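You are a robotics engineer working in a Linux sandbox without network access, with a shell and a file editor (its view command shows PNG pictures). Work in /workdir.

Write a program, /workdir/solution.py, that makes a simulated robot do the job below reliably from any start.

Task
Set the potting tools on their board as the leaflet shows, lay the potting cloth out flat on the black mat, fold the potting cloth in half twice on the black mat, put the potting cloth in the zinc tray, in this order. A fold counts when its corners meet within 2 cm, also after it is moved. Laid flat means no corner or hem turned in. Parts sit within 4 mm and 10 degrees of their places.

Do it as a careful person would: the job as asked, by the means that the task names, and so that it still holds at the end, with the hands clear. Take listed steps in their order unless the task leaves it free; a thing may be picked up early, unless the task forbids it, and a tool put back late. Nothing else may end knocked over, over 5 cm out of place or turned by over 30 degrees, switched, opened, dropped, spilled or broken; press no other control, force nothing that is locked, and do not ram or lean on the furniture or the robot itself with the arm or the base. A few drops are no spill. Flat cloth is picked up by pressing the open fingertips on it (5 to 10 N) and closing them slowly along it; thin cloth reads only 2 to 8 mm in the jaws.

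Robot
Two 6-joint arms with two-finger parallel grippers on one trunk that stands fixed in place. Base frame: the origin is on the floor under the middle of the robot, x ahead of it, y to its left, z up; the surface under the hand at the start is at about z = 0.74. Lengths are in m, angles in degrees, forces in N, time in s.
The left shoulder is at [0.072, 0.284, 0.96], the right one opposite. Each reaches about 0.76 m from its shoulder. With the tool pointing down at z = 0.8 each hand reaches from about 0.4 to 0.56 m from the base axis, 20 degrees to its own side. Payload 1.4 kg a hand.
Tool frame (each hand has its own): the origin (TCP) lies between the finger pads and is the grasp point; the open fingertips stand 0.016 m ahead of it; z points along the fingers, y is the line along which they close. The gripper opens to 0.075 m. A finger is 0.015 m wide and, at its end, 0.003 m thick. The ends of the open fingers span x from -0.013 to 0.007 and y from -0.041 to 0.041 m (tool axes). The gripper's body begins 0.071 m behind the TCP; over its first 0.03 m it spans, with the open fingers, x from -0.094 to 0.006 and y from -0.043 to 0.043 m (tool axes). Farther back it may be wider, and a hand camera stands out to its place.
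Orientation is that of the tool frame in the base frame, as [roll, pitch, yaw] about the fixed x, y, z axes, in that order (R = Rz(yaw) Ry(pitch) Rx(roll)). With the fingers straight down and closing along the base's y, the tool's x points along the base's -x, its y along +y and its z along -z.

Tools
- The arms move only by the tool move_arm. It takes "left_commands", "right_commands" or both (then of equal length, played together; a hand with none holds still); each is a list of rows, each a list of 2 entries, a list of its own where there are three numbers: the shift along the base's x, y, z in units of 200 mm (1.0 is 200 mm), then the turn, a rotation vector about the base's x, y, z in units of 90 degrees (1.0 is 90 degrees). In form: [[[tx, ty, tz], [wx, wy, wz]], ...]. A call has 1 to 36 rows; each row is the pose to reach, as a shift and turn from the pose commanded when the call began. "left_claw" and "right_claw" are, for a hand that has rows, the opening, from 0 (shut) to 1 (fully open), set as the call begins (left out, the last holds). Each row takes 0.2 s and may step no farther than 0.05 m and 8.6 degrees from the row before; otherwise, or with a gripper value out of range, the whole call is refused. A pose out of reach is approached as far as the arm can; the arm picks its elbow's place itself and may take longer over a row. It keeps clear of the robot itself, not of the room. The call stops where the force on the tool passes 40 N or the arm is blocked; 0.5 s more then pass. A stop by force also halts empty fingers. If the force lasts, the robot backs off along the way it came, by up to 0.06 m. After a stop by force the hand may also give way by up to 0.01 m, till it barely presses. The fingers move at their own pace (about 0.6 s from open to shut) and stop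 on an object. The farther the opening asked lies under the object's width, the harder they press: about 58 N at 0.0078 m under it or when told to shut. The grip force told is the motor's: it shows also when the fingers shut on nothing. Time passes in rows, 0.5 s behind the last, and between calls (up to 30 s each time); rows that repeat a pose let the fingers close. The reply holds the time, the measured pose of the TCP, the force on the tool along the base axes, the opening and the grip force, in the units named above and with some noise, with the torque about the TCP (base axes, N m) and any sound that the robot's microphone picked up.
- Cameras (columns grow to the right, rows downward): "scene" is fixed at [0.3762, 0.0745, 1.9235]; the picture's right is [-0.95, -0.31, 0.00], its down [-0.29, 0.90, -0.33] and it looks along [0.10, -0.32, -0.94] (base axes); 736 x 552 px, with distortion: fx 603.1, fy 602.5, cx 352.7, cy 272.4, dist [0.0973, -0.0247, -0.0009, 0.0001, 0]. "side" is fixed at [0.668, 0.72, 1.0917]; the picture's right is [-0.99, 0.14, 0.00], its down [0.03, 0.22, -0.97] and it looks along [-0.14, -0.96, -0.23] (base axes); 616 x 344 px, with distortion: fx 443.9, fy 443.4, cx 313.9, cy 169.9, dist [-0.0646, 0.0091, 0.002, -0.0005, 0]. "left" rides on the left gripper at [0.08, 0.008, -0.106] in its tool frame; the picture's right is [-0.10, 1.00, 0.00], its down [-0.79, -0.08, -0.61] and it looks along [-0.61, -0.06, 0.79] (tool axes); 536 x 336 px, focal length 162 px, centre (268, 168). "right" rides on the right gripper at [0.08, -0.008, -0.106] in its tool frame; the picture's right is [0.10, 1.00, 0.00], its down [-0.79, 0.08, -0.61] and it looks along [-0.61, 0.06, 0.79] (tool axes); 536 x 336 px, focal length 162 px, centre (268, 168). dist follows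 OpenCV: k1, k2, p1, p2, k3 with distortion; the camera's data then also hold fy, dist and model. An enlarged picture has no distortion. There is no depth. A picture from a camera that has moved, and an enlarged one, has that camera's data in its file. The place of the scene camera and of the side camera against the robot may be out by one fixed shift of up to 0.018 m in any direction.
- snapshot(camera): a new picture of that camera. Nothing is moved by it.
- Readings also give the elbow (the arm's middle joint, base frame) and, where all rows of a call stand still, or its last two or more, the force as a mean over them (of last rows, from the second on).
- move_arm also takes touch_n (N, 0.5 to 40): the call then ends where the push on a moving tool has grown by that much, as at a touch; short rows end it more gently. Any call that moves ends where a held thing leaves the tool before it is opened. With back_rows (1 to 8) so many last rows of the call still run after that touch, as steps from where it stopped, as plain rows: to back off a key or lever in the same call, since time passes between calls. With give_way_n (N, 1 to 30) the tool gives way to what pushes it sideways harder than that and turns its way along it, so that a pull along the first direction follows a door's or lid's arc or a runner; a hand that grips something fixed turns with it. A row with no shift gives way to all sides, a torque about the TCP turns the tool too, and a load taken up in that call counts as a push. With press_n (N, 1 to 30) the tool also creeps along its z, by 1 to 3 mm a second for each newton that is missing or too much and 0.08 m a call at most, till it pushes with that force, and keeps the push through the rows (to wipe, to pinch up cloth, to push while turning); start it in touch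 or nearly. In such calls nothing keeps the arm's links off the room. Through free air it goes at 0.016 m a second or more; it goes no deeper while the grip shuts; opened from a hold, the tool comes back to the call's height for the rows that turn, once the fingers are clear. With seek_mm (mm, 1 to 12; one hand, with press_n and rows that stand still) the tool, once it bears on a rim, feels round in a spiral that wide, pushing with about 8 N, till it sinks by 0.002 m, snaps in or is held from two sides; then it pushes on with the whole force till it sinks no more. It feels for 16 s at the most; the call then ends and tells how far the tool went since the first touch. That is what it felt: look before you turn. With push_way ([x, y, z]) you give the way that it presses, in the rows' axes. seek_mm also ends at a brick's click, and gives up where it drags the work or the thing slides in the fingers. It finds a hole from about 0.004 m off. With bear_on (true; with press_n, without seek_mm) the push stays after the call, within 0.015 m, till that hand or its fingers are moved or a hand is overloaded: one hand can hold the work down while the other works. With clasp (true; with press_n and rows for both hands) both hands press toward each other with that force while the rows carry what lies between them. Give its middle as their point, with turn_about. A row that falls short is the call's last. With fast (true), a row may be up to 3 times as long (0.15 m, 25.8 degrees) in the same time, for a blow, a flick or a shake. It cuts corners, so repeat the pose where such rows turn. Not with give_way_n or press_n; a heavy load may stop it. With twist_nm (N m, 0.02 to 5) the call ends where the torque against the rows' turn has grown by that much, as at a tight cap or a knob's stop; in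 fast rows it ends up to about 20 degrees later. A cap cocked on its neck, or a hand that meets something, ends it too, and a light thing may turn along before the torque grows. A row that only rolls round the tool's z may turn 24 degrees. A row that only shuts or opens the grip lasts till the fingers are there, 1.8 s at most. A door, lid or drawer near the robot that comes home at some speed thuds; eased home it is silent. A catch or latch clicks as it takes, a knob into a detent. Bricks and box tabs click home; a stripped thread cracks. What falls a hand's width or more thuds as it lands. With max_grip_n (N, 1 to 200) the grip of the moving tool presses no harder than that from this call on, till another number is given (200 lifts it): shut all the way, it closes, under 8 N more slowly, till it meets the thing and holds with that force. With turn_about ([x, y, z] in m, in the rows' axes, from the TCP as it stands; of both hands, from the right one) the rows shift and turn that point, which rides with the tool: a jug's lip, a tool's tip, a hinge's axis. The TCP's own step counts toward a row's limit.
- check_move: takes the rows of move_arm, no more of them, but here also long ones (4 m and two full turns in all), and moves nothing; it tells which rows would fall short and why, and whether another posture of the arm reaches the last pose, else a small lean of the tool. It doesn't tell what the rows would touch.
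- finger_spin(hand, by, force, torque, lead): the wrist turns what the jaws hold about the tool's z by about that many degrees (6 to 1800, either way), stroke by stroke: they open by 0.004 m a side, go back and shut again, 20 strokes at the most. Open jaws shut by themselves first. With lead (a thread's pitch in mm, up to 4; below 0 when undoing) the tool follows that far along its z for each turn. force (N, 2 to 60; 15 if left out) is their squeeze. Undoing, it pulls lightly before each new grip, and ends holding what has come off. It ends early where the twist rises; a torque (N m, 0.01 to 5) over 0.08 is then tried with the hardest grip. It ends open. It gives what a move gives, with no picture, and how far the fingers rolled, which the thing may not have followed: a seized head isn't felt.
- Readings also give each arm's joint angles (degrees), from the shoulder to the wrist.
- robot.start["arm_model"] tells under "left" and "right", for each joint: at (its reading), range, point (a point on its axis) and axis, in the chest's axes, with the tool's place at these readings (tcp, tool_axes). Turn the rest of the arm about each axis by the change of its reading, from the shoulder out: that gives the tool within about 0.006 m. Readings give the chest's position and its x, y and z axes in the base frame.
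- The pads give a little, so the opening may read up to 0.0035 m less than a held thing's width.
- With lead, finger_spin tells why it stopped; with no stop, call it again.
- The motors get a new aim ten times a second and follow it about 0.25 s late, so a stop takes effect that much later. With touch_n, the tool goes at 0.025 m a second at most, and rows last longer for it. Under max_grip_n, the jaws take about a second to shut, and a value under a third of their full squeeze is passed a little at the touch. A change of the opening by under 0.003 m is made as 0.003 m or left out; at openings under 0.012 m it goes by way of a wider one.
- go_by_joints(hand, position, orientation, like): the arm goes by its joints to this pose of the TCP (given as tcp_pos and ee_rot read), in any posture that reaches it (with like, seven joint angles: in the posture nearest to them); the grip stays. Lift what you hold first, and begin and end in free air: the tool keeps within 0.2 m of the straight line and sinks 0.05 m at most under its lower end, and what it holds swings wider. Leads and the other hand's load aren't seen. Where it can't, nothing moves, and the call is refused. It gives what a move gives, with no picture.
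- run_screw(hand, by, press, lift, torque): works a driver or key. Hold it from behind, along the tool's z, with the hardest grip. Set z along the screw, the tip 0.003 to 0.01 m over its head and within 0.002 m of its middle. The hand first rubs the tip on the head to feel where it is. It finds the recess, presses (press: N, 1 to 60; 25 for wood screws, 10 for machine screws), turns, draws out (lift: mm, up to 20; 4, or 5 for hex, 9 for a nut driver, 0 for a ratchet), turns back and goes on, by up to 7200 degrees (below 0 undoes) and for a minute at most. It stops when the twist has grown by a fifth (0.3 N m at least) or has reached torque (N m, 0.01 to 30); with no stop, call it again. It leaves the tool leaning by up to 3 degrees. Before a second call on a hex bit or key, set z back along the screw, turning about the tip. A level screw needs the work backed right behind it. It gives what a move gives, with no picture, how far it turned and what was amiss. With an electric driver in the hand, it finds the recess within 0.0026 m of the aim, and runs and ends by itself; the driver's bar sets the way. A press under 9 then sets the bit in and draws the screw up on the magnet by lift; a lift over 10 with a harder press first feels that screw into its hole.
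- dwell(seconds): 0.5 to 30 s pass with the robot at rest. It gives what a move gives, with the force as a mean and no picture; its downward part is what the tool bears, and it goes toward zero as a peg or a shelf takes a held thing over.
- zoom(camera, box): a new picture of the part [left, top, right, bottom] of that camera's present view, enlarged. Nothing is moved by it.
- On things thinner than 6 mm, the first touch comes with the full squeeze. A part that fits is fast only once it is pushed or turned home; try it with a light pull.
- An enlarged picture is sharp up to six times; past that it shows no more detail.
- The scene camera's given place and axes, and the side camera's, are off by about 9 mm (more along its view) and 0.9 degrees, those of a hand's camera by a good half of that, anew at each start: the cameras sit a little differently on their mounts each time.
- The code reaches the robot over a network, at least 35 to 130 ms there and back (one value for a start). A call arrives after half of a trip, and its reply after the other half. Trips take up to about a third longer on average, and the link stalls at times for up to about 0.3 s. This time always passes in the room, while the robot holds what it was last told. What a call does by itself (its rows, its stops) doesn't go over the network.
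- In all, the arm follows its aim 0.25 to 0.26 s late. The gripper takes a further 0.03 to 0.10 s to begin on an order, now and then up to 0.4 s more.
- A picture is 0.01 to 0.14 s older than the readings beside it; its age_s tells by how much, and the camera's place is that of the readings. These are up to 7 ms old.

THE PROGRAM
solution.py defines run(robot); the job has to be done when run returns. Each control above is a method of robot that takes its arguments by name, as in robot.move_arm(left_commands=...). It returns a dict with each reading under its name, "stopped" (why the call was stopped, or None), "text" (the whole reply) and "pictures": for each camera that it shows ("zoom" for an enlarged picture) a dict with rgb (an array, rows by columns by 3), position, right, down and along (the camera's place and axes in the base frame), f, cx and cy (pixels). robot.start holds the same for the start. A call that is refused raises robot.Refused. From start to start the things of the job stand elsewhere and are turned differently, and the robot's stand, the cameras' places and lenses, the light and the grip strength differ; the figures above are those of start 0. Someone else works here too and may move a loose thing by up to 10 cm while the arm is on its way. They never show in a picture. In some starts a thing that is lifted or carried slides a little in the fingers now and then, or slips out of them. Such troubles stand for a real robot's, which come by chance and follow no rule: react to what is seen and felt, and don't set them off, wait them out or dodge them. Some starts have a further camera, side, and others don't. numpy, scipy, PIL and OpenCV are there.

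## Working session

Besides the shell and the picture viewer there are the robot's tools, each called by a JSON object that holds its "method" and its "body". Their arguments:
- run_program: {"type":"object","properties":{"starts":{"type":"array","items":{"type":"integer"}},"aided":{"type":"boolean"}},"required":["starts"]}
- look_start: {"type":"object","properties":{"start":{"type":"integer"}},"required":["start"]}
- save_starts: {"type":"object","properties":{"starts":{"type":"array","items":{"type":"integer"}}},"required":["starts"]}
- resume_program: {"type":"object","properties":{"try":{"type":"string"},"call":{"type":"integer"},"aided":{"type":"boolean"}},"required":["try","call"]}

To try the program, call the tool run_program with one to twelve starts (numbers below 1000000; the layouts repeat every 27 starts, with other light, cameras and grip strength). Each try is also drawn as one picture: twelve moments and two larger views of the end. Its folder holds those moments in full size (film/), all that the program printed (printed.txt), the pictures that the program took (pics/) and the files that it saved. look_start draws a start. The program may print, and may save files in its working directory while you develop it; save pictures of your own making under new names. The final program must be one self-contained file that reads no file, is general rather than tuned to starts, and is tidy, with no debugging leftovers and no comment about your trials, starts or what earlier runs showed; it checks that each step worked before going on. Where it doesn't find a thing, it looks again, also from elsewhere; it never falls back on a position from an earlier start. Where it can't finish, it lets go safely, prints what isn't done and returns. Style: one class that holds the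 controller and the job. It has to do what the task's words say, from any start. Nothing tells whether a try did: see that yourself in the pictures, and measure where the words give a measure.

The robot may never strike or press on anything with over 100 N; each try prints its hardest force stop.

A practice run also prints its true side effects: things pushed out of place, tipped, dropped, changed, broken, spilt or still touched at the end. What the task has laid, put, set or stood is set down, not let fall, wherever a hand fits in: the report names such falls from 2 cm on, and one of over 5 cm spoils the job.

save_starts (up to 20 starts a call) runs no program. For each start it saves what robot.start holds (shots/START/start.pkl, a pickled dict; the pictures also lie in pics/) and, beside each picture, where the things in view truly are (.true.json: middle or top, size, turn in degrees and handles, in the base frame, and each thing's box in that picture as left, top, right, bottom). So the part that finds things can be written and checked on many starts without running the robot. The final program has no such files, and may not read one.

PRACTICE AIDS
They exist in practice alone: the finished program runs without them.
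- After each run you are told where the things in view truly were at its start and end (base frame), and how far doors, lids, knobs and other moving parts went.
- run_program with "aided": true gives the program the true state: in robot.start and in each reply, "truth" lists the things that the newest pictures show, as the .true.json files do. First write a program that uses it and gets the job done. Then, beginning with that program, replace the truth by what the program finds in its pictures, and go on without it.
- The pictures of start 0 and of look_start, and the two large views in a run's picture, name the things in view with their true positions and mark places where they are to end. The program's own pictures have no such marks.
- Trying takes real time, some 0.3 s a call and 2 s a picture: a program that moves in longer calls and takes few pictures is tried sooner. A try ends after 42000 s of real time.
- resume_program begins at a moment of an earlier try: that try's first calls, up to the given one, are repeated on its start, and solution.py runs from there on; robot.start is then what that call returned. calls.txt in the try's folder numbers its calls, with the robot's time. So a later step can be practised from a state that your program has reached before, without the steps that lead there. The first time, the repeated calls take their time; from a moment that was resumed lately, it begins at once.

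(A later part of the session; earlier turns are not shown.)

```bash
cd /workdir && python t159.py 2>&1 | tail -50; cat src/p_cloth.py | sed -n 330,533p
```

```text
083_start17 LOW z24(r20) {'03': [-6, 4, 0], '12': [-5, 0, 1]} MAX 10 ADJ 8 t
085_start63 - {'03': [1, -2, 2], '12': [1, 0, 1]}
085_start66 - {'03': [-3, 1, -2], '12': [2, -2, -1]}
085_start79 - {'03': [-1, 1, 2], '12': [3, 0, 2]}
086_start68 LOW z11(r3) {'01': [-2, -9, 5], '23': [1, 2, -6]} MAX 13 ADJ 12 
087_start100 - {'03': [-5, -3, -2], '12': [2, -3, -2]}
087_start58 LOW z11(r16) UP  z12(r5) {'03': [1, -4, 13], '12': [5, -1, 1]} 
087_start98 LOW z14(r6) {'01': [4, -1, 2], '23': [-24, -20, 0]} MAX 16 ADJ 13 
088_start110 LOW z8(r12) {'03': [-1, 0, -3], '12': [-2, -6, -1]} MAX 11 ADJ 11 
088_start111 - {'01': [1, -2, 0], '23': [-17, 9, 4]}
088_start112 - {'01': [1, 2, 2], '23': [-19, -2, 2]}
088_start113 - {'01': [0, -6, -1], '23': [2, 5, 1]}
088_start115 LOW z15(r8) {'03': [-4, 0, -2], '12': [0, -2, -2]} MAX 12 ADJ 9 t
088_start117 - {'03': [-4, 6, 3], '12': [2, 3, 2]}
088_start118 - {'01': [1, -4, -2], '23': [2, 6, 1]}
088_start119 - {'03': [-3, -2, -2], '12': [-2, -1, -1]}
088_start120 - {'01': [-3, 0, -1], '23': [-3, 0, 2]}
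088_start122 - {'03': [1, 3, 2], '12': [0, 0, 5]}
089_start139 - {'03': [0, -3, 2], '12': [7, -2, 2]}
089_start143 UP  z12(r11) LOW z14(r15) {'01': [-5, 3, 11], '23': [1, 0, -2]} MAX 21 ADJ 21 
089_start150 - {'03': [-1, 1, -1], '12': [0, -4, -2]}
089_start150 UP  z10(r6) {'01': [1, 1, -1], '23': [1, -7, 10]} MAX 17 ADJ 13 
089_start152 LOW z15(r5) {'03': [1, 0, 1], '12': [17, -21, 3]} 
089_start155 - {'01': [0, -3, 2], '23': [0, 0, -7]}
089_start157 LOW z12(r4) {'03': [-5, -3, -2], '12': [-1, -5, -2]} MAX 12 ADJ 9 t
089_start160 - {'01': [0, 0, 2], '23': [-2, -2, -4]}
089_start160 UP  z11(r8) {'03': [-3, -8, 8], '12': [2, -2, 6]} MAX 16 ADJ 16 
089_start162 - {'01': [1, 4, 3], '23': [9, 0, -2]}
090_start121 UP  z10(r4) LOW z23(r13) {'03': [21, -20, -2], '12': [3, -8, -10]} MAX 28 ADJ 28 
090_start124 - {'03': [-3, 0, -3], '12': [0, -2, -2]}
090_start126 - {'01': [-1, -4, 2], '23': [1, 1, -1]}
090_start127 LOW z15(r12) UP  z14(r8) {'01': [0, 3, -1], '23': [0, -8, 14]} 
090_start129 LOW z20(r22) UP  z16(r15) {'01': [22, 17, 0], '23': [1, 0, 16]} MAX 29 ADJ 28 
090_start131 LOW z14(r13) {'01': [-1, -2, 2], '23': [-17, 17, -4]} 
090_start131 - {'01': [-1, 2, -1], '23': [1, 6, 1]}
090_start132 - {'01': [-1, -5, 1], '23': [-2, 2, -1]}
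090_start134 - {'03': [3, 1, 1], '12': [3, 7, 3]}
090_start136 - {'01': [-2, -4, 3], '23': [2, 1, -3]}
090_start142 LOW z13(r4) {'03': [3, -2, 5], '12': [0, -4, 2]} MAX 33 ADJ 33 
090_start33 - {'01': [-2, 0, 1], '23': [11, -7, 0]}
        dev_hang(self)  # DEV
        length = float(np.interp(width, [0.2, 0.3, 0.37, 0.43], [0.39, 0.33, 0.315, 0.29]))
        outline = [(-0.02, width / 2 + 0.02), (length, min(width / 2 + 0.05, HALF_SIDE))]
        options = sorted(self.lay_options(HANDS, width, outline, 0.07, 0.32 < width < 0.38), key=lambda o: o.cost + 1.0 * (o.side * body < -0.04))
        log('   flip', round(body, 3), options[0].side)  # DEV
        for side in (options[0].side, -options[0].side):
            for h in HANDS:
                held[h].inward = heading(span) + side * math.pi / 2
            laid = self.lay_down([o for o in options if o.side == side], length, held)
            if laid:
                return laid
        return None

    def put_down(self, gap=0.04):
        """Brings whatever cloth the hands still hold down to the mat, and lets go."""
        hands = [h for h in HANDS if self.gap(h) < 0.03 and not self.parked(h)]
        for _ in range(3):
            high = [h for h in hands if self.holds_cloth(h) and self.tip(h)[2] > MAT_Z + 0.03]
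            if high:
                inward = self.mat[:2, 3] - np.mean([self.tip(h)[:2] for h in high], 0)
                log('   put down', high)  # DEV
                any(self.carry({h: [np.r_[self.tip(h)[:2] + s * inward, MAT_Z + 0.015]] for h in high}, free=False) for s in (0.7, 1.0, 0.3, 0.0))
        if hands:
            self.let_go(hands, gap)

    def fetch_edge(self, grips):
        """Strokes a spot that is to be held but lies too far off nearer; tells whether it did."""
        return any(norm(grip.point - grip.spot) > 0 and self.draw_cloth(grip.spot + 0.008 * across(grip.along), grip.point - grip.spot, gap=0.035)
                   for grip in grips.values())

    def spread_once(self, view, grips, overturn):
        """Takes the cloth by its edge, with both hands or one, and lays it down anew; gives the way that its free side trails."""
        held = {}
        for hand in grips:
            grip = self.take_edge(hand, grips[hand])
            if grip is not None:
                held[hand] = grip
                if len(held) < len(grips):
                    self.carry({hand: [self.tip(hand) + lift_to(0.015 * unit(grips[OTHER[hand]].point - grip.point), 0.0)]}, still=0)
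        laid = self.lay_from_both_hands(view, held, overturn) if len(held) == 2 else None
        holding = [h for h in held if self.holds_cloth(h)]
        if len(holding) == 1 and (self.tip(holding[0])[2] > MAT_Z + 0.08 or view.share < 0.5 or len(grips) == 1):
            self.work_jaws([OTHER[holding[0]]], PINCH_GAP)
            self.park([OTHER[holding[0]]])
            laid = self.lay_from_one_hand(holding[0], held[holding[0]])
        self.put_down()
        return -laid.way if laid else np.zeros(2)

    # ------------------------------------------------------------ smoothing the cloth

    def cloth_in_sight(self):
        """The cloth, wherever it lies on the table, as the scene camera shows it or else a hand's; or None."""
        self.park()
        self.track_furniture(self.picture("scene"))
        looks = [("scene", middle) for middle in (None, *apply(self.table_frame(), [[0, 0.4, 0], [0, -0.4, 0]])[:, :2])]
        for camera, middle in itertools.chain(looks, ((hand, None) for hand in self.lookouts())):
            view = self.look_at_cloth(camera, middle)
            if view is not None and view.share > 0.08:
                cut_off = view.mask[[3, -4]].any() or view.mask[:, [3, -4]].any()
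                return cut_off and self.look_at_cloth(camera, view.middle) or view
        return None

    def crease_trouble(self):
        """For shifts and turns of the outspread cloth from the mat's pose: how hard it is for both hands to pinch a crease there or close by."""
        ticks, costs = (np.linspace(-0.06, 0.06, 7),) * 2 + (np.linspace(-0.2, 0.2, 5),), []
        for *by, swing in itertools.product(*ticks):
            ways = [u for u in map(direction, heading(self.mat[:, 0]) + swing + np.arange(4) * math.pi / 2) if u[1] > 0.3]
            costs.append(min(self.pinch_pair({h: self.mat[:2, 3] + by + SIDE[h] * (HALF_SIDE - HEM_INSET) * u for h in HANDS},
                                             dict.fromkeys(HANDS, heading(across(u))), FOLD_GAP)[1] for u in ways))
        trouble = ndimage.uniform_filter(np.clip(np.reshape(costs, (7, 7, 5)) - 1.2, 0, 3), (3, 3, 1), mode="nearest")
        return interpolate.RegularGridInterpolator(ticks, trouble, bounds_error=False, fill_value=3.0)

    def best_square(self, corners):
        """The corners of the nearest good place on the mat for the outspread cloth."""
        ground, middle = self.ground_costs(), corners.mean(0)
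        yaw = heading(sum(direction(heading(c - middle) - k * math.pi / 2) for k, c in enumerate(corners)))
        middles, options = box_grid(self.mat[:2, 3], (0.08, 0.08), 0.008)[:, :2], []
        for swing in np.radians(np.arange(-44, 45, 4)):
            askew = (yaw + swing - heading(self.mat[:, 0])) % (math.pi / 2) - math.pi / 4
            overhang = np.abs((middles - self.mat[:2, 3]) @ self.mat[:2, :2]).max(1) + HALF_SIDE * (1 + abs(askew)) - MAT_HALF[0]
            cost = (8 * self.footprint_costs(ground, middles, direction(yaw + swing + math.pi / 4), (HALF_SIDE + 0.01,) * 2)
                    + 3 * self.crease_trouble(lift_to(middles - self.mat[:2, 3], askew)) + 50 * np.maximum(overhang, 0)
                    + np.linalg.norm(middles - middle, axis=1) + 0.2 * abs(swing) + 4 * np.maximum(middles[:, 0] - 0.5, 0))
            options.append((cost.min(), middles[cost.argmin()], yaw + swing))
        _, middle, yaw = min(options, key=lambda o: o[0])
        return np.array([middle + CLOTH_SIDE / math.sqrt(2) * direction(yaw + k * math.pi / 2) for k in range(4)])

    def draw_cloth(self, point, by, swing=0.0, gap=STROKE_GAP, height=MAT_Z):
        """Strokes the cloth from a point by a shift and a turn, with the hand that is best for it; tells whether one could."""
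        options, moves = [], [flat_pose(*point + s * by, 0.0, s * swing) @ pose(p=-lift_to(point, 0.0)) for s in (0.5, 1.0)]
        for hand, off in itertools.product(HANDS, (0.0, 0.4, -0.4, 0.8, -0.8, 1.2, -1.2)):
            T, cost = self.pinch_options(hand, point, heading(point - SHOULDER[hand][:2]) + math.pi / 2 + off, gap, 0.0, moves, height)
            _, room = self.pose_quality(hand, np.array(moves) @ T[cost.argmin()], gap, ("table", OTHER[hand]))
            options.append((cost.min() + 0.1 * abs(off) + norm(point - SHOULDER[hand][:2]) + 50 * (room.min() < 0.006), hand, T[cost.argmin()]))
        cost, hand, T = min(options, key=lambda o: o[0])
        if cost < 50:
            self.stroke(hand, T, by, gap, swing)
        return cost < 50

    def unroll(self, state, side, hemmed):
        """Draws the cloth away from a side that is pleated, or rolled under if its hem does not show; tells whether a hand could."""
        a, b, shorts = state.corners[side - 2], state.corners[side - 1], np.maximum(state.short[[side - 3, side - 1]], 0.006)
        ground, out, run = self.ground_costs(), across(unit(a - b)), min((0.015 if hemmed else 0.045) + 1.1 * shorts.max(), 0.135)
        edge, hem = a + (b - a) * (0.2 + 0.6 * shorts[1] / shorts.sum()), np.linspace(a, b, 20)
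        ways = sorted((direction(heading(out) + off) for off in (0.0, 0.25, -0.25)),
                      key=lambda way: self.footprint_costs(ground, (a + b) / 2 - HALF_SIDE * out + run * way, out, (HALF_SIDE,) * 2) - 3 * way @ out)
        strokes = [(edge - inset * out, part * run * way) for part in (1.0, 0.75) for inset in (0.035, 0.06, 0.09, 0.12) for way in ways
                   if map_value(ground, ground.free, hem + (part * run - 0.01) * way).min() > 0]
        return any(map_value(ground, ground.room, point + by) > 0.035 and self.draw_cloth(point, by, gap=WIDE_GAP) for point, by in strokes)

    def draw_corner(self, state, goal, worn):
        """Strokes the corner outward that most needs it, and has been least worn by strokes; gives the wear after that."""
        out = np.array([unit(c - goal.mean(0)) for c in goal])
        hidden = np.maximum(state.missing, np.maximum(state.notches, np.roll(state.notches, 1)))
        short = np.maximum(state.short, 0)
        need = (np.roll(hidden, 2) + 0.5 * hidden + 0.4 * np.maximum(state.slack, 0) + 0.3 * (short + np.roll(short, 1))
                + 0.5 * ((goal - state.corners) * out).sum(1))
        for k in np.argsort(-(need + 0.01) * 0.45 ** worn[state.ranks]):
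            by = goal[k] - state.corners[k] + out[k] * min(0.008 + 1.5 * hidden[k - 2], 0.05)
            outward = float(np.clip(by @ out[k], 0.016, 0.08))
            by = outward * out[k] + np.clip(by @ across(out[k]), -outward, outward) * across(out[k])
            point = state.corners[k] - out[k] * (0.036 + state.missing[k])
            if (state.missing[k] < 0.008 or k == state.missing.argmin()) and self.draw_cloth(point, by):
                return 0.7 * worn + (np.arange(4) == state.ranks[k])
        return worn

    def iron_corner(self, state, k):
        """Sweeps a fingertip outward under a corner that is turned in on top, and presses that flat; tells whether a hand could."""
        out = unit(state.corners[k] - state.middle)
        point, back = state.corners[k] - out * (0.007 + WIDE_GAP / 2), pose(p=lift_to(-out * max(0.065, 2 * state.missing[k] + 0.005), 0.0))
        options = {h: self.pinch_options(h, point, heading(out), WIDE_GAP, 0.5, [back]) for h in HANDS}
        hand = min(HANDS, key=lambda h: options[h][1].min())
        T = options[hand][0][options[hand][1].argmin()]
        T = shifted(T, (lift_to(out, 0.0) - T[:3, 1] * np.sign(T[:2, 1] @ out)) * WIDE_GAP / 2)
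        log('   iron', hand, k, '%.1f' % options[hand][1].min())  # DEV
        if options[hand][1].min() >= 50 or self.travel(hand, shifted(back @ T, 0.05 * UP), WIDE_GAP):
            return False
        for goal, step in ((shifted(back @ T, 0.006 * UP), 0.02), (shifted(T, 0.005 * UP), 0.012)):
            self.follow({hand: [shifted(goal, 0.0015 * UP)]}, step)
            self.settle(hand, goal, 0.002, 2)
        self.follow({hand: [shifted(T, 0.001 * UP)]}, 0.006, free=False)
        self.press({hand: T}, WIDE_GAP, PINCH_FORCE)
        self.let_go([hand], WIDE_GAP)
        return True

    def smooth(self, trailing, strokes):
        """Strokes the cloth outward until it lies square on the mat, or gets no better.

        Gives the last view of it, its state, and whether a side had to be unrolled."""
        worn, ironed, unironed, whole, least, pulls = np.zeros(4), np.zeros(4), np.zeros(4), np.zeros(4, bool), [], 0
        for count in range(strokes + 1):
            view = self.cloth_in_sight()
            state = view and squareness(view, heading(self.mat[:, 0]), whole, unironed)
            if not state or not state.outspread or count == strokes:
                break
            whole[state.ranks] = state.missing < FLAT_FLAW
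            goal, rolled = self.best_square(state.corners), rolled_side(view, state, trailing)
            astray = np.linalg.norm(goal - state.corners, axis=1).max()
            dev_smooth(self, view, state, astray)  # DEV
            least.append(min(least[-1:] + [max(state.flaw, 0.3 * astray)]))
            if state.flaw < FLAT_FLAW + 0.0002 * count and astray < 0.018 + 0.003 * count and self.first_grips(view):
                break
            if rolled and pulls < 4 and self.unroll(state, *rolled):
                pulls, trailing = pulls + 1, unit(state.corners[rolled[0]] - state.corners[rolled[0] - 1])
            elif state.short.max() > 0.05 or (count > 4 and least[-1] > 0.85 * least[-6] and state.flaw > 1.4 * FLAT_FLAW):
                break
            else:
                turned_in = state.missing * (np.roll(worn[state.ranks], 2) + ironed[state.ranks] + (count > 5) > 0.4) * (state.short.max() < 0.025)
                k = turned_in.argmax()
                if turned_in[k] > 2 * FLAT_FLAW and ironed[state.ranks[k]] > 1:
                    break
                if turned_in[k] > FLAT_FLAW and ironed[state.ranks[k]] < 2 and self.iron_corner(state, k):
                    ironed[state.ranks[k]] += 1
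                    unironed[state.ranks[k]] = max(unironed[state.ranks[k]], turned_in[k])
                else:
                    worn = self.draw_corner(state, goal, worn)
        return view, state, pulls > 0

    def lay_flat(self):
        """Lays the cloth out until it lies flat on the mat; gives the view of it, or None.

        A corner or hem that stays turned under can only be ironed out from above, so the cloth is then turned over."""
        rng, trailing, self.heap = np.random.default_rng(int(self.reading["clock"])), np.zeros(2), []
        stalled, widest, turns, tucked, overturn = 0, 0.0, 0, 0, False
        for _ in self.spreads:
            view, state, pulled = self.smooth(trailing, 0 if overturn else 20)
            if view is None:
                continue
            overhang = distance_to(solid(self.mat, (*MAT_HALF, 0.1)), lift_to(state.corners, MAT_Z)).max()
            if state.outspread and state.flaw < FLAT_FLAW * min(1.4 + 0.3 * turns, 2.3) and overhang < 0.04 and self.first_grips(view):
                return view
            tucked = 0 if overturn else tucked + (pulled and view.share > 0.6)
            overturn = tucked > 1 or (not overturn and view.share > 0.93 and state.missing.max() > max(1.4 * FLAT_FLAW, state.short.max()))
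            changed = stalled == 5 or not widest - 0.25 < view.share < min(widest + 0.04, 0.9)
            stalled, widest = (0, view.share) if changed else (stalled + 1, widest)
            for fetching in (3, 8, 50):
                grips = self.choose_grips(view, trailing, rng, 0.03 + 0.07 * stalled, fetching, stalled < 5 or view.share > 0.68)
                dev_round(self, view, grips); overturn and log('   OVERTURN')  # DEV
                if grips and not self.fetch_edge(grips):
                    trailing, turns = self.spread_once(view, grips, overturn), turns + overturn
                    break
                view = self.cloth_in_sight() or view
        return None
```

```bash
cd /workdir && diff tmp/src_c33a/b_vision.py src/b_vision.py; cat t158.py; cat t157.py; cat src/b_vision.py | head -120
```

```text
30c30,31
<     table = (np.abs(green ** 2 / (red * blue) - 1.55) < 0.33) & (np.abs(np.log(red / blue)) < 0.4) & (green > 50)
---
>     greenness, warmth = green ** 2 / (red * blue), np.log(red / blue)
>     table = (np.abs(greenness / np.percentile(greenness, 30) - 1.6) < 0.34) & (np.abs(warmth - np.median(warmth)) < 0.55) & (green > 50)
37,38c38,40
<     burnt = np.clip((raw.max(2, keepdims=True) - 235) / 20, 0, 1) * (raw.min(2, keepdims=True) > 225)
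<     cam.image = (raw * (gain * (1 - burnt) + gain.mean() * burnt)).astype(np.float32)
---
>     whitened = raw * np.maximum(0.95 * gain / gain.mean(), 1)
>     burnt = np.clip((whitened.max(2, keepdims=True) - 235) / 20, 0, 1) * (whitened.min(2, keepdims=True) > 225)
>     cam.image = (raw * gain * (1 - burnt) + whitened * gain.mean() * burnt).astype(np.float32)
# survey and first review on a recorded scene picture, with added casts
exec(open('mock.py').read());VERB=False
import re
for n in set(re.findall(r'\b(dev_\w+)\(',''.join(open(f).read() for f in glob.glob('src/*.py')))): globals()[n]=lambda *a: None
def pic(f,cast):
    p=json.load(open(f.replace('.png','.json')));p['rgb']=np.clip(np.array(Image.open(f).convert('RGB'))*cast,0,255).astype(np.uint8);return p
def test(d,cast):
    L=sorted(glob.glob(d+'/pics/*_scene.png'));r=Mock(3);r.start['pictures']['scene']=pic(L[0],cast);P=pic(L[1],cast);C=camera_of(P)
    def cam(name,box=None):
        if box is None: return P
        p=dict(P);k=min(736/(box[2]-box[0]),736/(box[3]-box[1]));w,h=int(k*(box[2]-box[0])),int(k*(box[3]-box[1]))
        p.update(f=p['f']*k,fy=p.get('fy',p['f'])*k,cx=(p['cx']-box[0])*k,cy=(p['cy']-box[1])*k,dist=None)
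        p['rgb']=sample(C.rgb,project(C,on_plane(camera_of(p),np.stack(np.meshgrid(np.arange(w),np.arange(h)),-1),MAT_Z)));return p
    r.cam=cam;j=PottingJob(r);j.band={h:np.zeros((2,6)) for h in HANDS};j.learn_friction=lambda *a:0;j.park()
    ok=j.survey(j.picture('scene'),.75)
    if ok: j.review();v=j.look_at_cloth()
    print(d,cast,j.gains['scene'].round(2),ok,ok and (np.round([j.poses[i.name][:2,3] if i.name in j.poses else (0,0) for i in KIT],2).tolist(),v and round(v.share,3)))
test('runs/090_start145',np.ones(3))
for c in ((1,1,1),(.8,1,1.22),(1.22,1,.8),(.92,1.08,.92),(1.06,.92,1.06)): test('runs/090_start126',np.array(c))
import glob,cv2,numpy as np,re
seen={}
for f in sorted(glob.glob('runs/*/pics/000_scene.png'))+sorted(glob.glob('shots/*/pics/000_scene.png')):
    s=int(re.findall(r'(\d+)/pics',f)[0])
    if 'shots' in f or 'resum' not in f: seen.setdefault(s,f)
TABLE_GREEN = np.array([105.0, 128.0, 110.0])
def old(rgb):
    f = np.maximum(cv2.blur(rgb.astype(np.float32), (3, 3)), 1)
    red, green, blue = f.transpose(2, 0, 1)
    table = (np.abs(green ** 2 / (red * blue) - 1.55) < 0.33) & (np.abs(np.log(red / blue)) < 0.4) & (green > 50)
    return TABLE_GREEN / np.median(f[table], 0) if table.mean() > 0.01 else None
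Q=[]
def new(rgb):
    f = np.maximum(cv2.blur(rgb.astype(np.float32), (3, 3)), 1).reshape(-1, 3)
    greenness, warmth = f[:, 1] ** 2 / (f[:, 0] * f[:, 2]), np.log(f[:, 0] / f[:, 2])
    Q.append((np.percentile(greenness, 30),np.median(warmth)))
    table = (np.abs(greenness / np.percentile(greenness, 30) - 1.62) < 0.34) & (np.abs(warmth - np.median(warmth)) < 0.4) & (f[:, 1] > 50)
    return TABLE_GREEN / np.median(f[table], 0) if table.mean() > 0.01 else None
def test(fs,name):
    D=[];Q.clear()
    for f in fs:
        im=cv2.imread(f)[...,::-1];a,b=old(im),new(im)
        if a is None or b is None:
            if (a is None)!=(b is None): print(f,a,b)
            continue
        D.append(np.log(b/a))
        if np.abs(D[-1]).max()>.03: print(f,D[-1].round(3))
    print(name,len(D),np.median(D,0).round(4),np.percentile(np.abs(D),90,0).round(4),np.percentile(Q,[2,50,98],0).round(2).tolist())
for c in ('scene','left','right'): test([f.replace('scene',c) for f in seen.values()],c)
fs=[f for d in glob.glob('runs/090*') for c in ('left','right') for f in sorted(glob.glob(d+'/pics/0??_%s.png'%c))[1:6]]
test(fs,'calib')


# ---------------------------------------------------------------- colours and outlines

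TABLE_GREEN = np.array([105.0, 128.0, 110.0])
# Ranges of log(red / green), log(blue / green) and log(green), with the softness of the first two.
COLOURS = {
    "table": ((-0.32, -0.09), (-0.30, -0.04), (3.6, 9.0), 0.06),
    "mat": ((-0.05, 0.13), (-0.06, 0.16), (3.3, 4.72), 0.05),
    "zinc": ((-0.04, 0.12), (-0.08, 0.12), (4.55, 9.0), 0.05),
    "white": ((-0.07, 0.14), (-0.15, 0.10), (5.05, 9.0), 0.05),
    "pale": ((-0.10, 0.18), (-0.22, 0.12), (4.6, 9.0), 0.06),
    "grey": ((-0.10, 0.18), (-0.22, 0.14), (3.7, 9.0), 0.06),
    "wood": ((0.17, 0.48), (-0.45, -0.09), (3.6, 5.15), 0.06),
    "red": ((0.65, 2.2), (-0.42, 0.20), (2.6, 5.1), 0.15),
    "orange": ((0.40, 1.3), (-2.2, -0.55), (3.0, 9.0), 0.15),
    "yellow": ((-0.10, 0.36), (-2.5, -0.55), (3.6, 9.0), 0.12),
    "green": ((-2.0, -0.33), (-1.6, -0.28), (2.8, 9.0), 0.1),
    "blue": ((-1.4, -0.1), (0.2, 1.1), (3.2, 9.0), 0.12),
    "purple": ((0.22, 0.9), (0.42, 1.4), (3.0, 9.0), 0.15),
    "tan": ((0.11, 0.42), (-0.75, -0.24), (3.0, 9.0), 0.06),
    "black": ((-0.18, 0.25), (-0.25, 0.25), (0.0, 4.3), 0.1),
}


def colour_gain(rgb):
    """Per-channel gain that brings the table's green to its usual value, or None where too little table shows."""
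    f = np.maximum(cv2.blur(rgb.astype(np.float32), (3, 3)), 1)
    red, green, blue = f.transpose(2, 0, 1)
    greenness, warmth = green ** 2 / (red * blue), np.log(red / blue)
    table = (np.abs(greenness / np.percentile(greenness, 30) - 1.6) < 0.34) & (np.abs(warmth - np.median(warmth)) < 0.55) & (green > 50)
    return TABLE_GREEN / np.median(f[table], 0) if table.mean() > 0.01 else None


def develop(cam, gain):
    """Adds the balanced picture and its logarithmic colour coordinates to a camera."""
    raw = cv2.GaussianBlur(cam.rgb.astype(np.float32), (0, 0), 0.6)
    whitened = raw * np.maximum(0.95 * gain / gain.mean(), 1)
    burnt = np.clip((whitened.max(2, keepdims=True) - 235) / 20, 0, 1) * (whitened.min(2, keepdims=True) > 225)
    cam.image = (raw * gain * (1 - burnt) + whitened * gain.mean() * burnt).astype(np.float32)
    logs = np.log(cam.image + 8)
    cam.tones = np.dstack([logs[..., 0] - logs[..., 1], logs[..., 2] - logs[..., 1], logs[..., 1]])
    cam.maps = {}
    return cam


def likeness(cam, colour):
    """How much each pixel has this colour (0 to 1); several colours may be joined by '+'."""
    if colour not in cam.maps:
        if "+" in colour:
            cam.maps[colour] = np.max([likeness(cam, c) for c in colour.split("+")], 0)
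        else:
            *ranges, soft = COLOURS[colour]
            inside = [np.minimum(cam.tones[..., i] - low, high - cam.tones[..., i]) / s
                      for i, ((low, high), s) in enumerate(zip(ranges, (soft, soft, 0.25)))]
            cam.maps[colour] = np.clip(np.min(inside, 0) + 0.5, 0, 1).astype(np.float32)
    return cam.maps[colour]


def box_outline(middle, half, step, corner=0.0015):
    """Points on a level rectangle's sides with their outward normals."""
    points, normals = [], []
    for axis, sign in itertools.product((0, 1), (1, -1)):
        reach = half[1 - axis] - corner
        along = np.linspace(-reach, reach, max(2, int(2 * reach / step) + 1))
        p, n = np.zeros((len(along), 3)), np.zeros((len(along), 3))
        p[:, axis], p[:, 1 - axis], n[:, axis] = sign * half[axis], along, sign
        points.append(p + [middle[0], middle[1], 0])
        normals.append(n)
    return np.concatenate(points), np.concatenate(normals)


def box_grid(middle, half, step, z=0.0):
    xs, ys = (np.linspace(m - h, m + h, max(1, round(2 * h / step) + 1)) if h else [m] for m, h in zip(middle, half))
    return lift_to(np.array(list(itertools.product(xs, ys))), z)


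def edge(points, normals, inside, outside=None, tangents=None):
    """A stretch of outline in a thing's own frame, with the colours on its two sides."""
    tangents = np.cross(UP, normals) if tangents is None else tangents
    return NS(points=points, normals=normals, tangents=tangents, inside=inside, outside=outside)


def stands_out(inside, outside, inner, outer):
    """How well an outline shows, by its colour's likeness and by the picture's values on its two sides."""
    step = np.linalg.norm((inner - outer) / (inner + outer + 60), axis=-1)
    return inside * (1 - 0.4 * outside) * 1.2 * step / (step + 0.025)


def trace(cam, T, edges, reach, hidden=None):
    """Looks for each outline point within reach pixels across the outline; gives model points, pixels and normals."""
    found, tried = [], 0
    offsets = np.arange(-reach - 3, reach + 3.01, 0.5)
    for e in edges:
        P = apply(T, e.points)
        u = project(cam, P)
        usable = in_view(cam, u, 3) & ((P - cam.T[:3, 3]) @ cam.T[:3, 2] > 0.02)
        if hidden is not None:
            usable &= sample(hidden, u[None])[0] == 0
        if not usable.any():
            continue
        P, u = P[usable], u[usable]
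        tried += len(P)
        t = project(cam, P + 5e-4 * e.tangents[usable] @ T[:3, :3].T) - u
        m = np.stack([t[:, 1], -t[:, 0]], 1) / (np.linalg.norm(t, axis=1, keepdims=True) + 1e-9)
        m *= np.where(((project(cam, P + 5e-4 * e.normals[usable] @ T[:3, :3].T) - u) * m).sum(1) < 0, -1, 1)[:, None]
        line = u[:, None] + offsets[None, :, None] * m[:, None]

        def sides(colour):
            mean = ndimage.uniform_filter1d(sample(likeness(cam, colour), line), 4, axis=1)
            return mean[:, 2:-9], mean[:, 10:-1]

        profile = sample(cam.image, line)
        before, after = sides(e.inside)
        if e.outside:
            score = np.minimum(before - after, sides(e.outside)[1] * 1.3)
        else:
            score = stands_out(before, after, profile[:, 2:-9], profile[:, 9:-2])
        score = score * in_view(cam, line[:, 6:-5]) * (1 - 0.25 * np.abs(offsets[6:-5]) / (reach + 3))
        slope = np.linalg.norm(profile[:, 2:] - profile[:, :-2], axis=2)
```

```bash
cd /workdir && cat src/m_room.py | head -130; grep -n "gain" src/*.py
```

```text
    # ------------------------------------------------------------ making room on the mat

    def intrusion(self, T, half):
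        """How far the board or the tray, at this pose, reaches onto the mat from its side."""
        P = apply(inverse(self.table_frame()) @ T, box_outline((0, 0), half, 0.005)[0])
        return MAT_HALF[1] - (np.sign(P[:, 1].mean()) * P[np.abs(P[:, 0]) < MAT_HALF[0] - 0.01, 1]).min(initial=1)

    def off_table(self, T, half):
        """How far the board or the tray, at this pose, is from standing safely on the table, in sight and clear of the leaflet."""
        x, y, _ = apply(inverse(self.table_frame()), T[:3, 3])
        outline, scene = apply(T, box_outline((0, 0), half, 0.02)[0]), moved_camera(self.scene, self.scene_pose)
        leaflet = distance_to(self.furniture()["leaflet"][0], outline).min()
        return max(0.0, -0.15 - x, abs(y) - 0.6, 0.01 - leaflet) + 0.1 * max(0.85 - in_view(scene, project(scene, outline)).mean(), 0)

    def haul(self, hand, start, by):
        """Moves the tool on against a load, with the motors leading by as much as the joints trail; tells whether it got there."""
        lead, count = np.zeros(6), math.ceil(norm(by) / 0.012)
        for s in np.minimum(np.arange(1, count + 4) / count, 1):
            goal = shifted(start, s * np.asarray(by))
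            q = self.angles_for(hand, goal)[0]
            stopped, miss = self.play({hand: [q + lead]}), norm(pose_change(self.where(hand), goal)[0])
            if stopped or miss > 0.04 or (s == 1 and miss < 0.003):
                break
            lead += 0.7 * (q - self.motor_angles(hand) - self.errors[hand][6:12] * self.sense[hand])
        log('   haul', hand, np.round(np.asarray(by) * 1e3), 'miss %.1f' % (miss * 1e3), np.degrees(lead).round(1), self.reading[hand + '_ft_force'])  # DEV
        return miss < 0.006

    def plan_shove(self, by, aside=0.0):
        """How shut fingers push the board by a shift, along a line through its middle or a little aside of that."""
        way, best = unit(by), NS(cost=math.inf, by=by)
        local = way @ self.board[:3, :2]
        k = np.argmax(np.abs(local) / BOARD_HALF)
        normal, depth = self.board[:3, k] * np.sign(local[k]), BOARD_HALF[k] / abs(local[k])
        if abs(local[k]) < 0.88 or abs(aside - depth * local[1 - k]) > BOARD_HALF[1 - k] - 0.025:
            return best
        point, balls = lift_to(self.board[:3, 3] - depth * way + aside * self.board[:3, 1 - k], MAT_Z + 0.006), hand_balls(0.0)
        for hand in HANDS:
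            T = tip_poses(turn(heading(point - SHOULDER[hand]) * UP) @ STANCES, point)
            T = T[T[:, 2, 2] < -0.55]
            centres = placed(T, balls[:, :3]) - point
            ahead = np.where(centres[..., 2] + point[2] < BOARD_Z + 0.4 * balls[:, 3], centres @ normal + balls[:, 3], -1)
            contact = centres[np.arange(len(T)), ahead.argmax(1)] + balls[ahead.argmax(1), 3:] * normal
            T[:, :2, 3] -= (contact + SHOVE_RUN * way)[:, :2]
            slack, room = self.pose_quality(hand, np.concatenate([T, pose(p=0.06 * UP) @ T, pose(p=SHOVE_RUN * way) @ T]), 0.0,
                                            ("table", "board", "heap", OTHER[hand]))
            slack = np.minimum(slack.reshape(3, -1).min(0), self.angles_for(hand, pose(p=by + 0.02 * way) @ T)[1])
            room = room.reshape(3, -1).min(0)
            cost = (1 + T[:, 2, 2] + 40 * ahead.max(1) + 4 * np.maximum(0.25 - slack, 0) + 60 * np.maximum(0.03 - room, 0)
                    + 3 * (1 - abs(local[k])) + 60 * abs(aside) + 50 * ((slack < 0.04) | (room < 0.012)))
            if cost.min() < best.cost:
                best = NS(cost=float(cost.min()), hand=hand, pose=T[cost.argmin()], by=by, act=self.shove)
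        return best

    def shove(self, plan):
        hand = plan.hand
        self.travel(hand, shifted(plan.pose, 0.07 * UP), 0.0, still=3)
        fit = self.fit_board(self.picture("scene"), self.board)
        log('   shove', hand, np.round(plan.by * 1e3), 'cost %.1f' % plan.cost, 'lean %.0f' % np.degrees(np.arccos(-plan.pose[2, 2])), 'share %.2f' % fit.share, fit.good)  # DEV
        if fit.share > 0.5 and not self.follow({hand: [plan.pose]}, 0.015):
            self.haul(hand, plan.pose, plan.by + SHOVE_RUN * unit(plan.by))
            self.regain_aim(hand)
        back = shifted(self.where(hand), -0.012 * unit(plan.by))
        self.follow({hand: [back, shifted(back, 0.07 * UP)]}, 0.02, still=0)
        self.park()
        self.track_furniture(self.picture("scene"), ours=True)

    def tug(self, hand, T, by, width, lift):
        """Grips a rim or a rib of about this width at a tool pose, lifts it a little and draws it by a shift."""
        if not self.follow({hand: [T]}, 0.012, free=bool(lift)):
            self.settle(hand, T, 0.002, 2)
            self.work_jaws([hand], 0, 2, max_grip_n=45)
            log('   rim', self.gap(hand), np.round((self.where(hand) - T)[:3, 3] * 1e3, 1))  # DEV
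            if 0.25 * width < self.gap(hand) < width + 0.004:
                start = self.where(hand)
                if lift:
                    self.haul(hand, start, lift * UP)
                self.haul(hand, shifted(start, lift * UP), by)
                self.follow({hand: [shifted(self.where(hand), -lift * UP)]}, 0.005, free=False)
        self.work_jaws([hand], RIM_GAP)
        self.follow({hand: self.eased(hand, np.array([shifted(self.where(hand), z * UP) for z in (0.025, 0.07)]))}, 0.025, still=0)

    def plan_pull(self, by):
        """How a hand takes the empty board by the rib between its first two slots and draws it, slots first, by a shift."""
        T = tip_poses(np.array([hand_axes(heading(self.board[:, 0]), lean) for lean in np.radians(np.arange(20, 47, 2))]), apply(self.board, RIB))
        plans = []
        for hand in HANDS:
            slack, room = np.reshape(self.pose_quality(hand, np.concatenate([T, pose(p=by) @ T]), RIM_GAP, ("board", OTHER[hand])), (2, 2, -1)).min(1)
            cost = 1 + T[:, 2, 2] + 4 * np.maximum(0.3 - slack, 0) + 50 * ((slack < 0.04) | (room < 0.008))
            plans.append(NS(cost=float(cost.min()), hand=hand, pose=T[cost.argmin()], by=by, act=self.pull))
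        return min(plans, key=lambda plan: plan.cost)

    def pull(self, plan):
        hand, neighbour = plan.hand, KIT[4]
        self.travel(hand, self.hover_over(hand, plan.pose), RIM_GAP, still=0)
        self.follow({hand: [plan.pose @ STAND_OFF]}, 0.03, still=3)
        seat = self.look_at_seat(hand, neighbour)
        log('   pull', hand, np.round(plan.by * 1e3), 'cost %.1f' % plan.cost, 'lean %.0f' % np.degrees(np.arccos(-plan.pose[2, 2])))  # DEV
        if seat is not None:
            self.tug(hand, seat @ inverse(self.board @ neighbour.seat) @ plan.pose, plan.by, RIB_WIDTH, 0.0)
        self.park()
        self.track_furniture(self.picture("scene"), ours=True)

    def plan_board_return(self):
        """The easiest push that brings the board back to about where it stood."""
        back = self.strayed("board")
        ends = [0.028 * np.r_[direction(heading(back) + a), 0] for a in np.radians(np.arange(105, 256, 25))]
        for asides in ((0.0,), (0.0, 0.025, -0.025)):
            plan = min((self.plan_shove(back + end, aside) for end in ends for aside in asides), key=lambda p: p.cost + 5 * norm(p.by))
            if plan.cost < 2:
                break
        return plan

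    def plan_board_aside(self):
        """The best move of the empty board off the mat and within reach: a short one, or one that can be undone when it is full."""
        board, poses, options = self.board, self.poses, []

        def out_of_reach(T):
            seats = np.array([(T @ item.seat)[:3, 3] for item in KIT])
            reach = np.linalg.norm((seats - SHOULDER["left"])[:, :2], axis=1) - [0.62 if item.upright else 0.65 for item in KIT]
            return max(*reach, 0.08 - distance_to(solid(pose(p=PLATFORM[0]), PLATFORM[1] + UP), seats).min(), 0)

        def unfit(T):
            return 30 * max(self.intrusion(T, BOARD_HALF) - 0.015, 0) + 100 * self.off_table(T, BOARD_HALF) + 60 * out_of_reach(T)

        def undoable(T):
            """Once off the mat, the board comes back only as far as the mat's edge."""
            home, away = (apply(inverse(self.table_frame()), P[:3, 3]) for P in (self.homes["board"], T))
            rest = MAT_HALF[1] + BOARD_HALF[0] - home[1]
            return self.intrusion(T, BOARD_HALF) > 0.008 or (cramped > 0.02 and (rest < 0 or math.hypot(rest, away[0] - home[0]) < STRAY + 0.003))
src/b_vision.py:26:def colour_gain(rgb):
src/b_vision.py:27:    """Per-channel gain that brings the table's green to its usual value, or None where too little table shows."""
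src/b_vision.py:35:def develop(cam, gain):
src/b_vision.py:38:    whitened = raw * np.maximum(0.95 * gain / gain.mean(), 1)
src/b_vision.py:40:    cam.image = (raw * gain * (1 - burnt) + whitened * gain.mean() * burnt).astype(np.float32)
src/b_vision.py:233:    """The tags, and those of the board's top edges that this camera sees against the table."""
src/f_items.py:89:    against it, or where a hand only reaches it askew, so that the closing fingers have to turn it."""
src/g_arms.py:14:        self.gains = {name: colour_gain(p["rgb"]) for name, p in robot.start["pictures"].items()}
src/g_arms.py:55:    def regain_aim(self, hand):
src/g_arms.py:88:                self.regain_aim(h)
src/g_arms.py:145:            if self.gains.get(name) is None:
src/g_arms.py:146:                self.gains[name] = colour_gain(cam.rgb)
src/g_arms.py:154:        gain = self.gains[name]
src/g_arms.py:155:        return cover(develop(cam, np.ones(3) if gain is None else gain), self.robot_mask(cam, name))
src/g_arms.py:288:            self.gains[hand] = np.median([g for g in (colour_gain(cam.rgb) for cam in views[hand]) if g is not None] or [np.ones(3)], 0)
src/g_arms.py:290:                cover(develop(cam, self.gains[hand]), cam.covered)
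src/k_items.py:162:        cam = develop(self.zoom_on(hand, apply(P, item.bulk)[:, None] + box_corners([0, 0, 0], 0.014)), self.gains[hand])
src/m_room.py:17:        """Moves the tool on against a load, with the motors leading by as much as the joints trail; tells whether it got there."""
src/m_room.py:62:            self.regain_aim(hand)
src/p_cloth.py:71:            log('   again', {h: np.round(misses[h] * 1e3, 1) for h in aims})  # DEV
src/q_fold.py:241:    def fold_again(self, closed):
src/r_job.py:5:        """Finds mat, board and tray, with the arms farther back if they hide them, and measures the arms against them; tells whether it could."""
src/r_job.py:27:            creases = None if closed is None else self.fold_again(closed)
```

```bash
cd /workdir && python - <<'E'
from ed import *
sub('src/e_cloth_vision.py','''# are tilted toward the trailing cloth, and how the crease slants. Four layers fan out as they hang; a long, slanted drag gathers them.''',
'''# are tilted toward the trailing cloth, and how the crease slants. A long drag draws out a curled corner that would else land turned under.
# Four layers fan out as they hang; a slanted drag gathers them.''')
sub('exp/p1.py','min(j.t_items+1700,2550)','min(j.t_items+1850,2650)')
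E
(timeout 100 python t144.py 2>&1 | tail -5) & (timeout 100 python t130.py "[13]" "[0]" 2>&1 | tail -3); wait; ./fin.sh tmp/final.py; ./mk.sh clib ilib plib p1; grep -n "first_folds" solution.py t144.py
```

```text
13 0 f1 1.5 way -177: r130 l130 r60 front -18 (11s) f2 1.7 way 152
   pinch right lean 0 0.002 [[0, 0, 1], [-11, -5, -15], [-11, -5, -15]]
   stretch 0.328 -> 0.478 0.478 0.002 0.002
   flip -0.089 -1
   lay way -170 cost 0.28 13.4 drag 0.07 len 0.29 [array([0.2517, 0.3302]), array([ 0.3347, -0.1406])]
tucked None
unknown self: set() unused methods: {'__init__', 'perform'}
unused globals {'run', 'nominal_mount', 'side'}
solution.py:3121:    def first_folds(self, view):
solution.py:3267:            place = self.aim_fold(view, self.first_folds(view))
```

```bash
cd /workdir && cat > t163.py <<'E'
exec(open('t130.py').read().split('\nif __name__')[0])
def dev_rises(*a): pass
def dev_place(j,p): print('place',p.way,len(p.plans['left']))
j=ready(13,0)
C=j.best_square(rect(j.mat[:2,3],direction(heading(j.mat[:,0])),HALF_SIDE,HALF_SIDE));v=synth(j,C)
j.corner_rise=lambda c,k:.012*(k==0);j.hover_for=lambda g:0;j.cloth_shift=lambda *a:np.zeros(2);j.passable=lambda *a:True
print(j.aim_fold(v,j.first_folds(v)).cost)
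E
timeout 60 python t163.py; grep -n "nominal_mount" src/*.py
```

```text
place [-1.  0.] 17
1.830840651708617
src/c_body.py:16:def nominal_mount(hand):
src/c_body.py:22:MOUNT = {h: nominal_mount(h) for h in HANDS}
```

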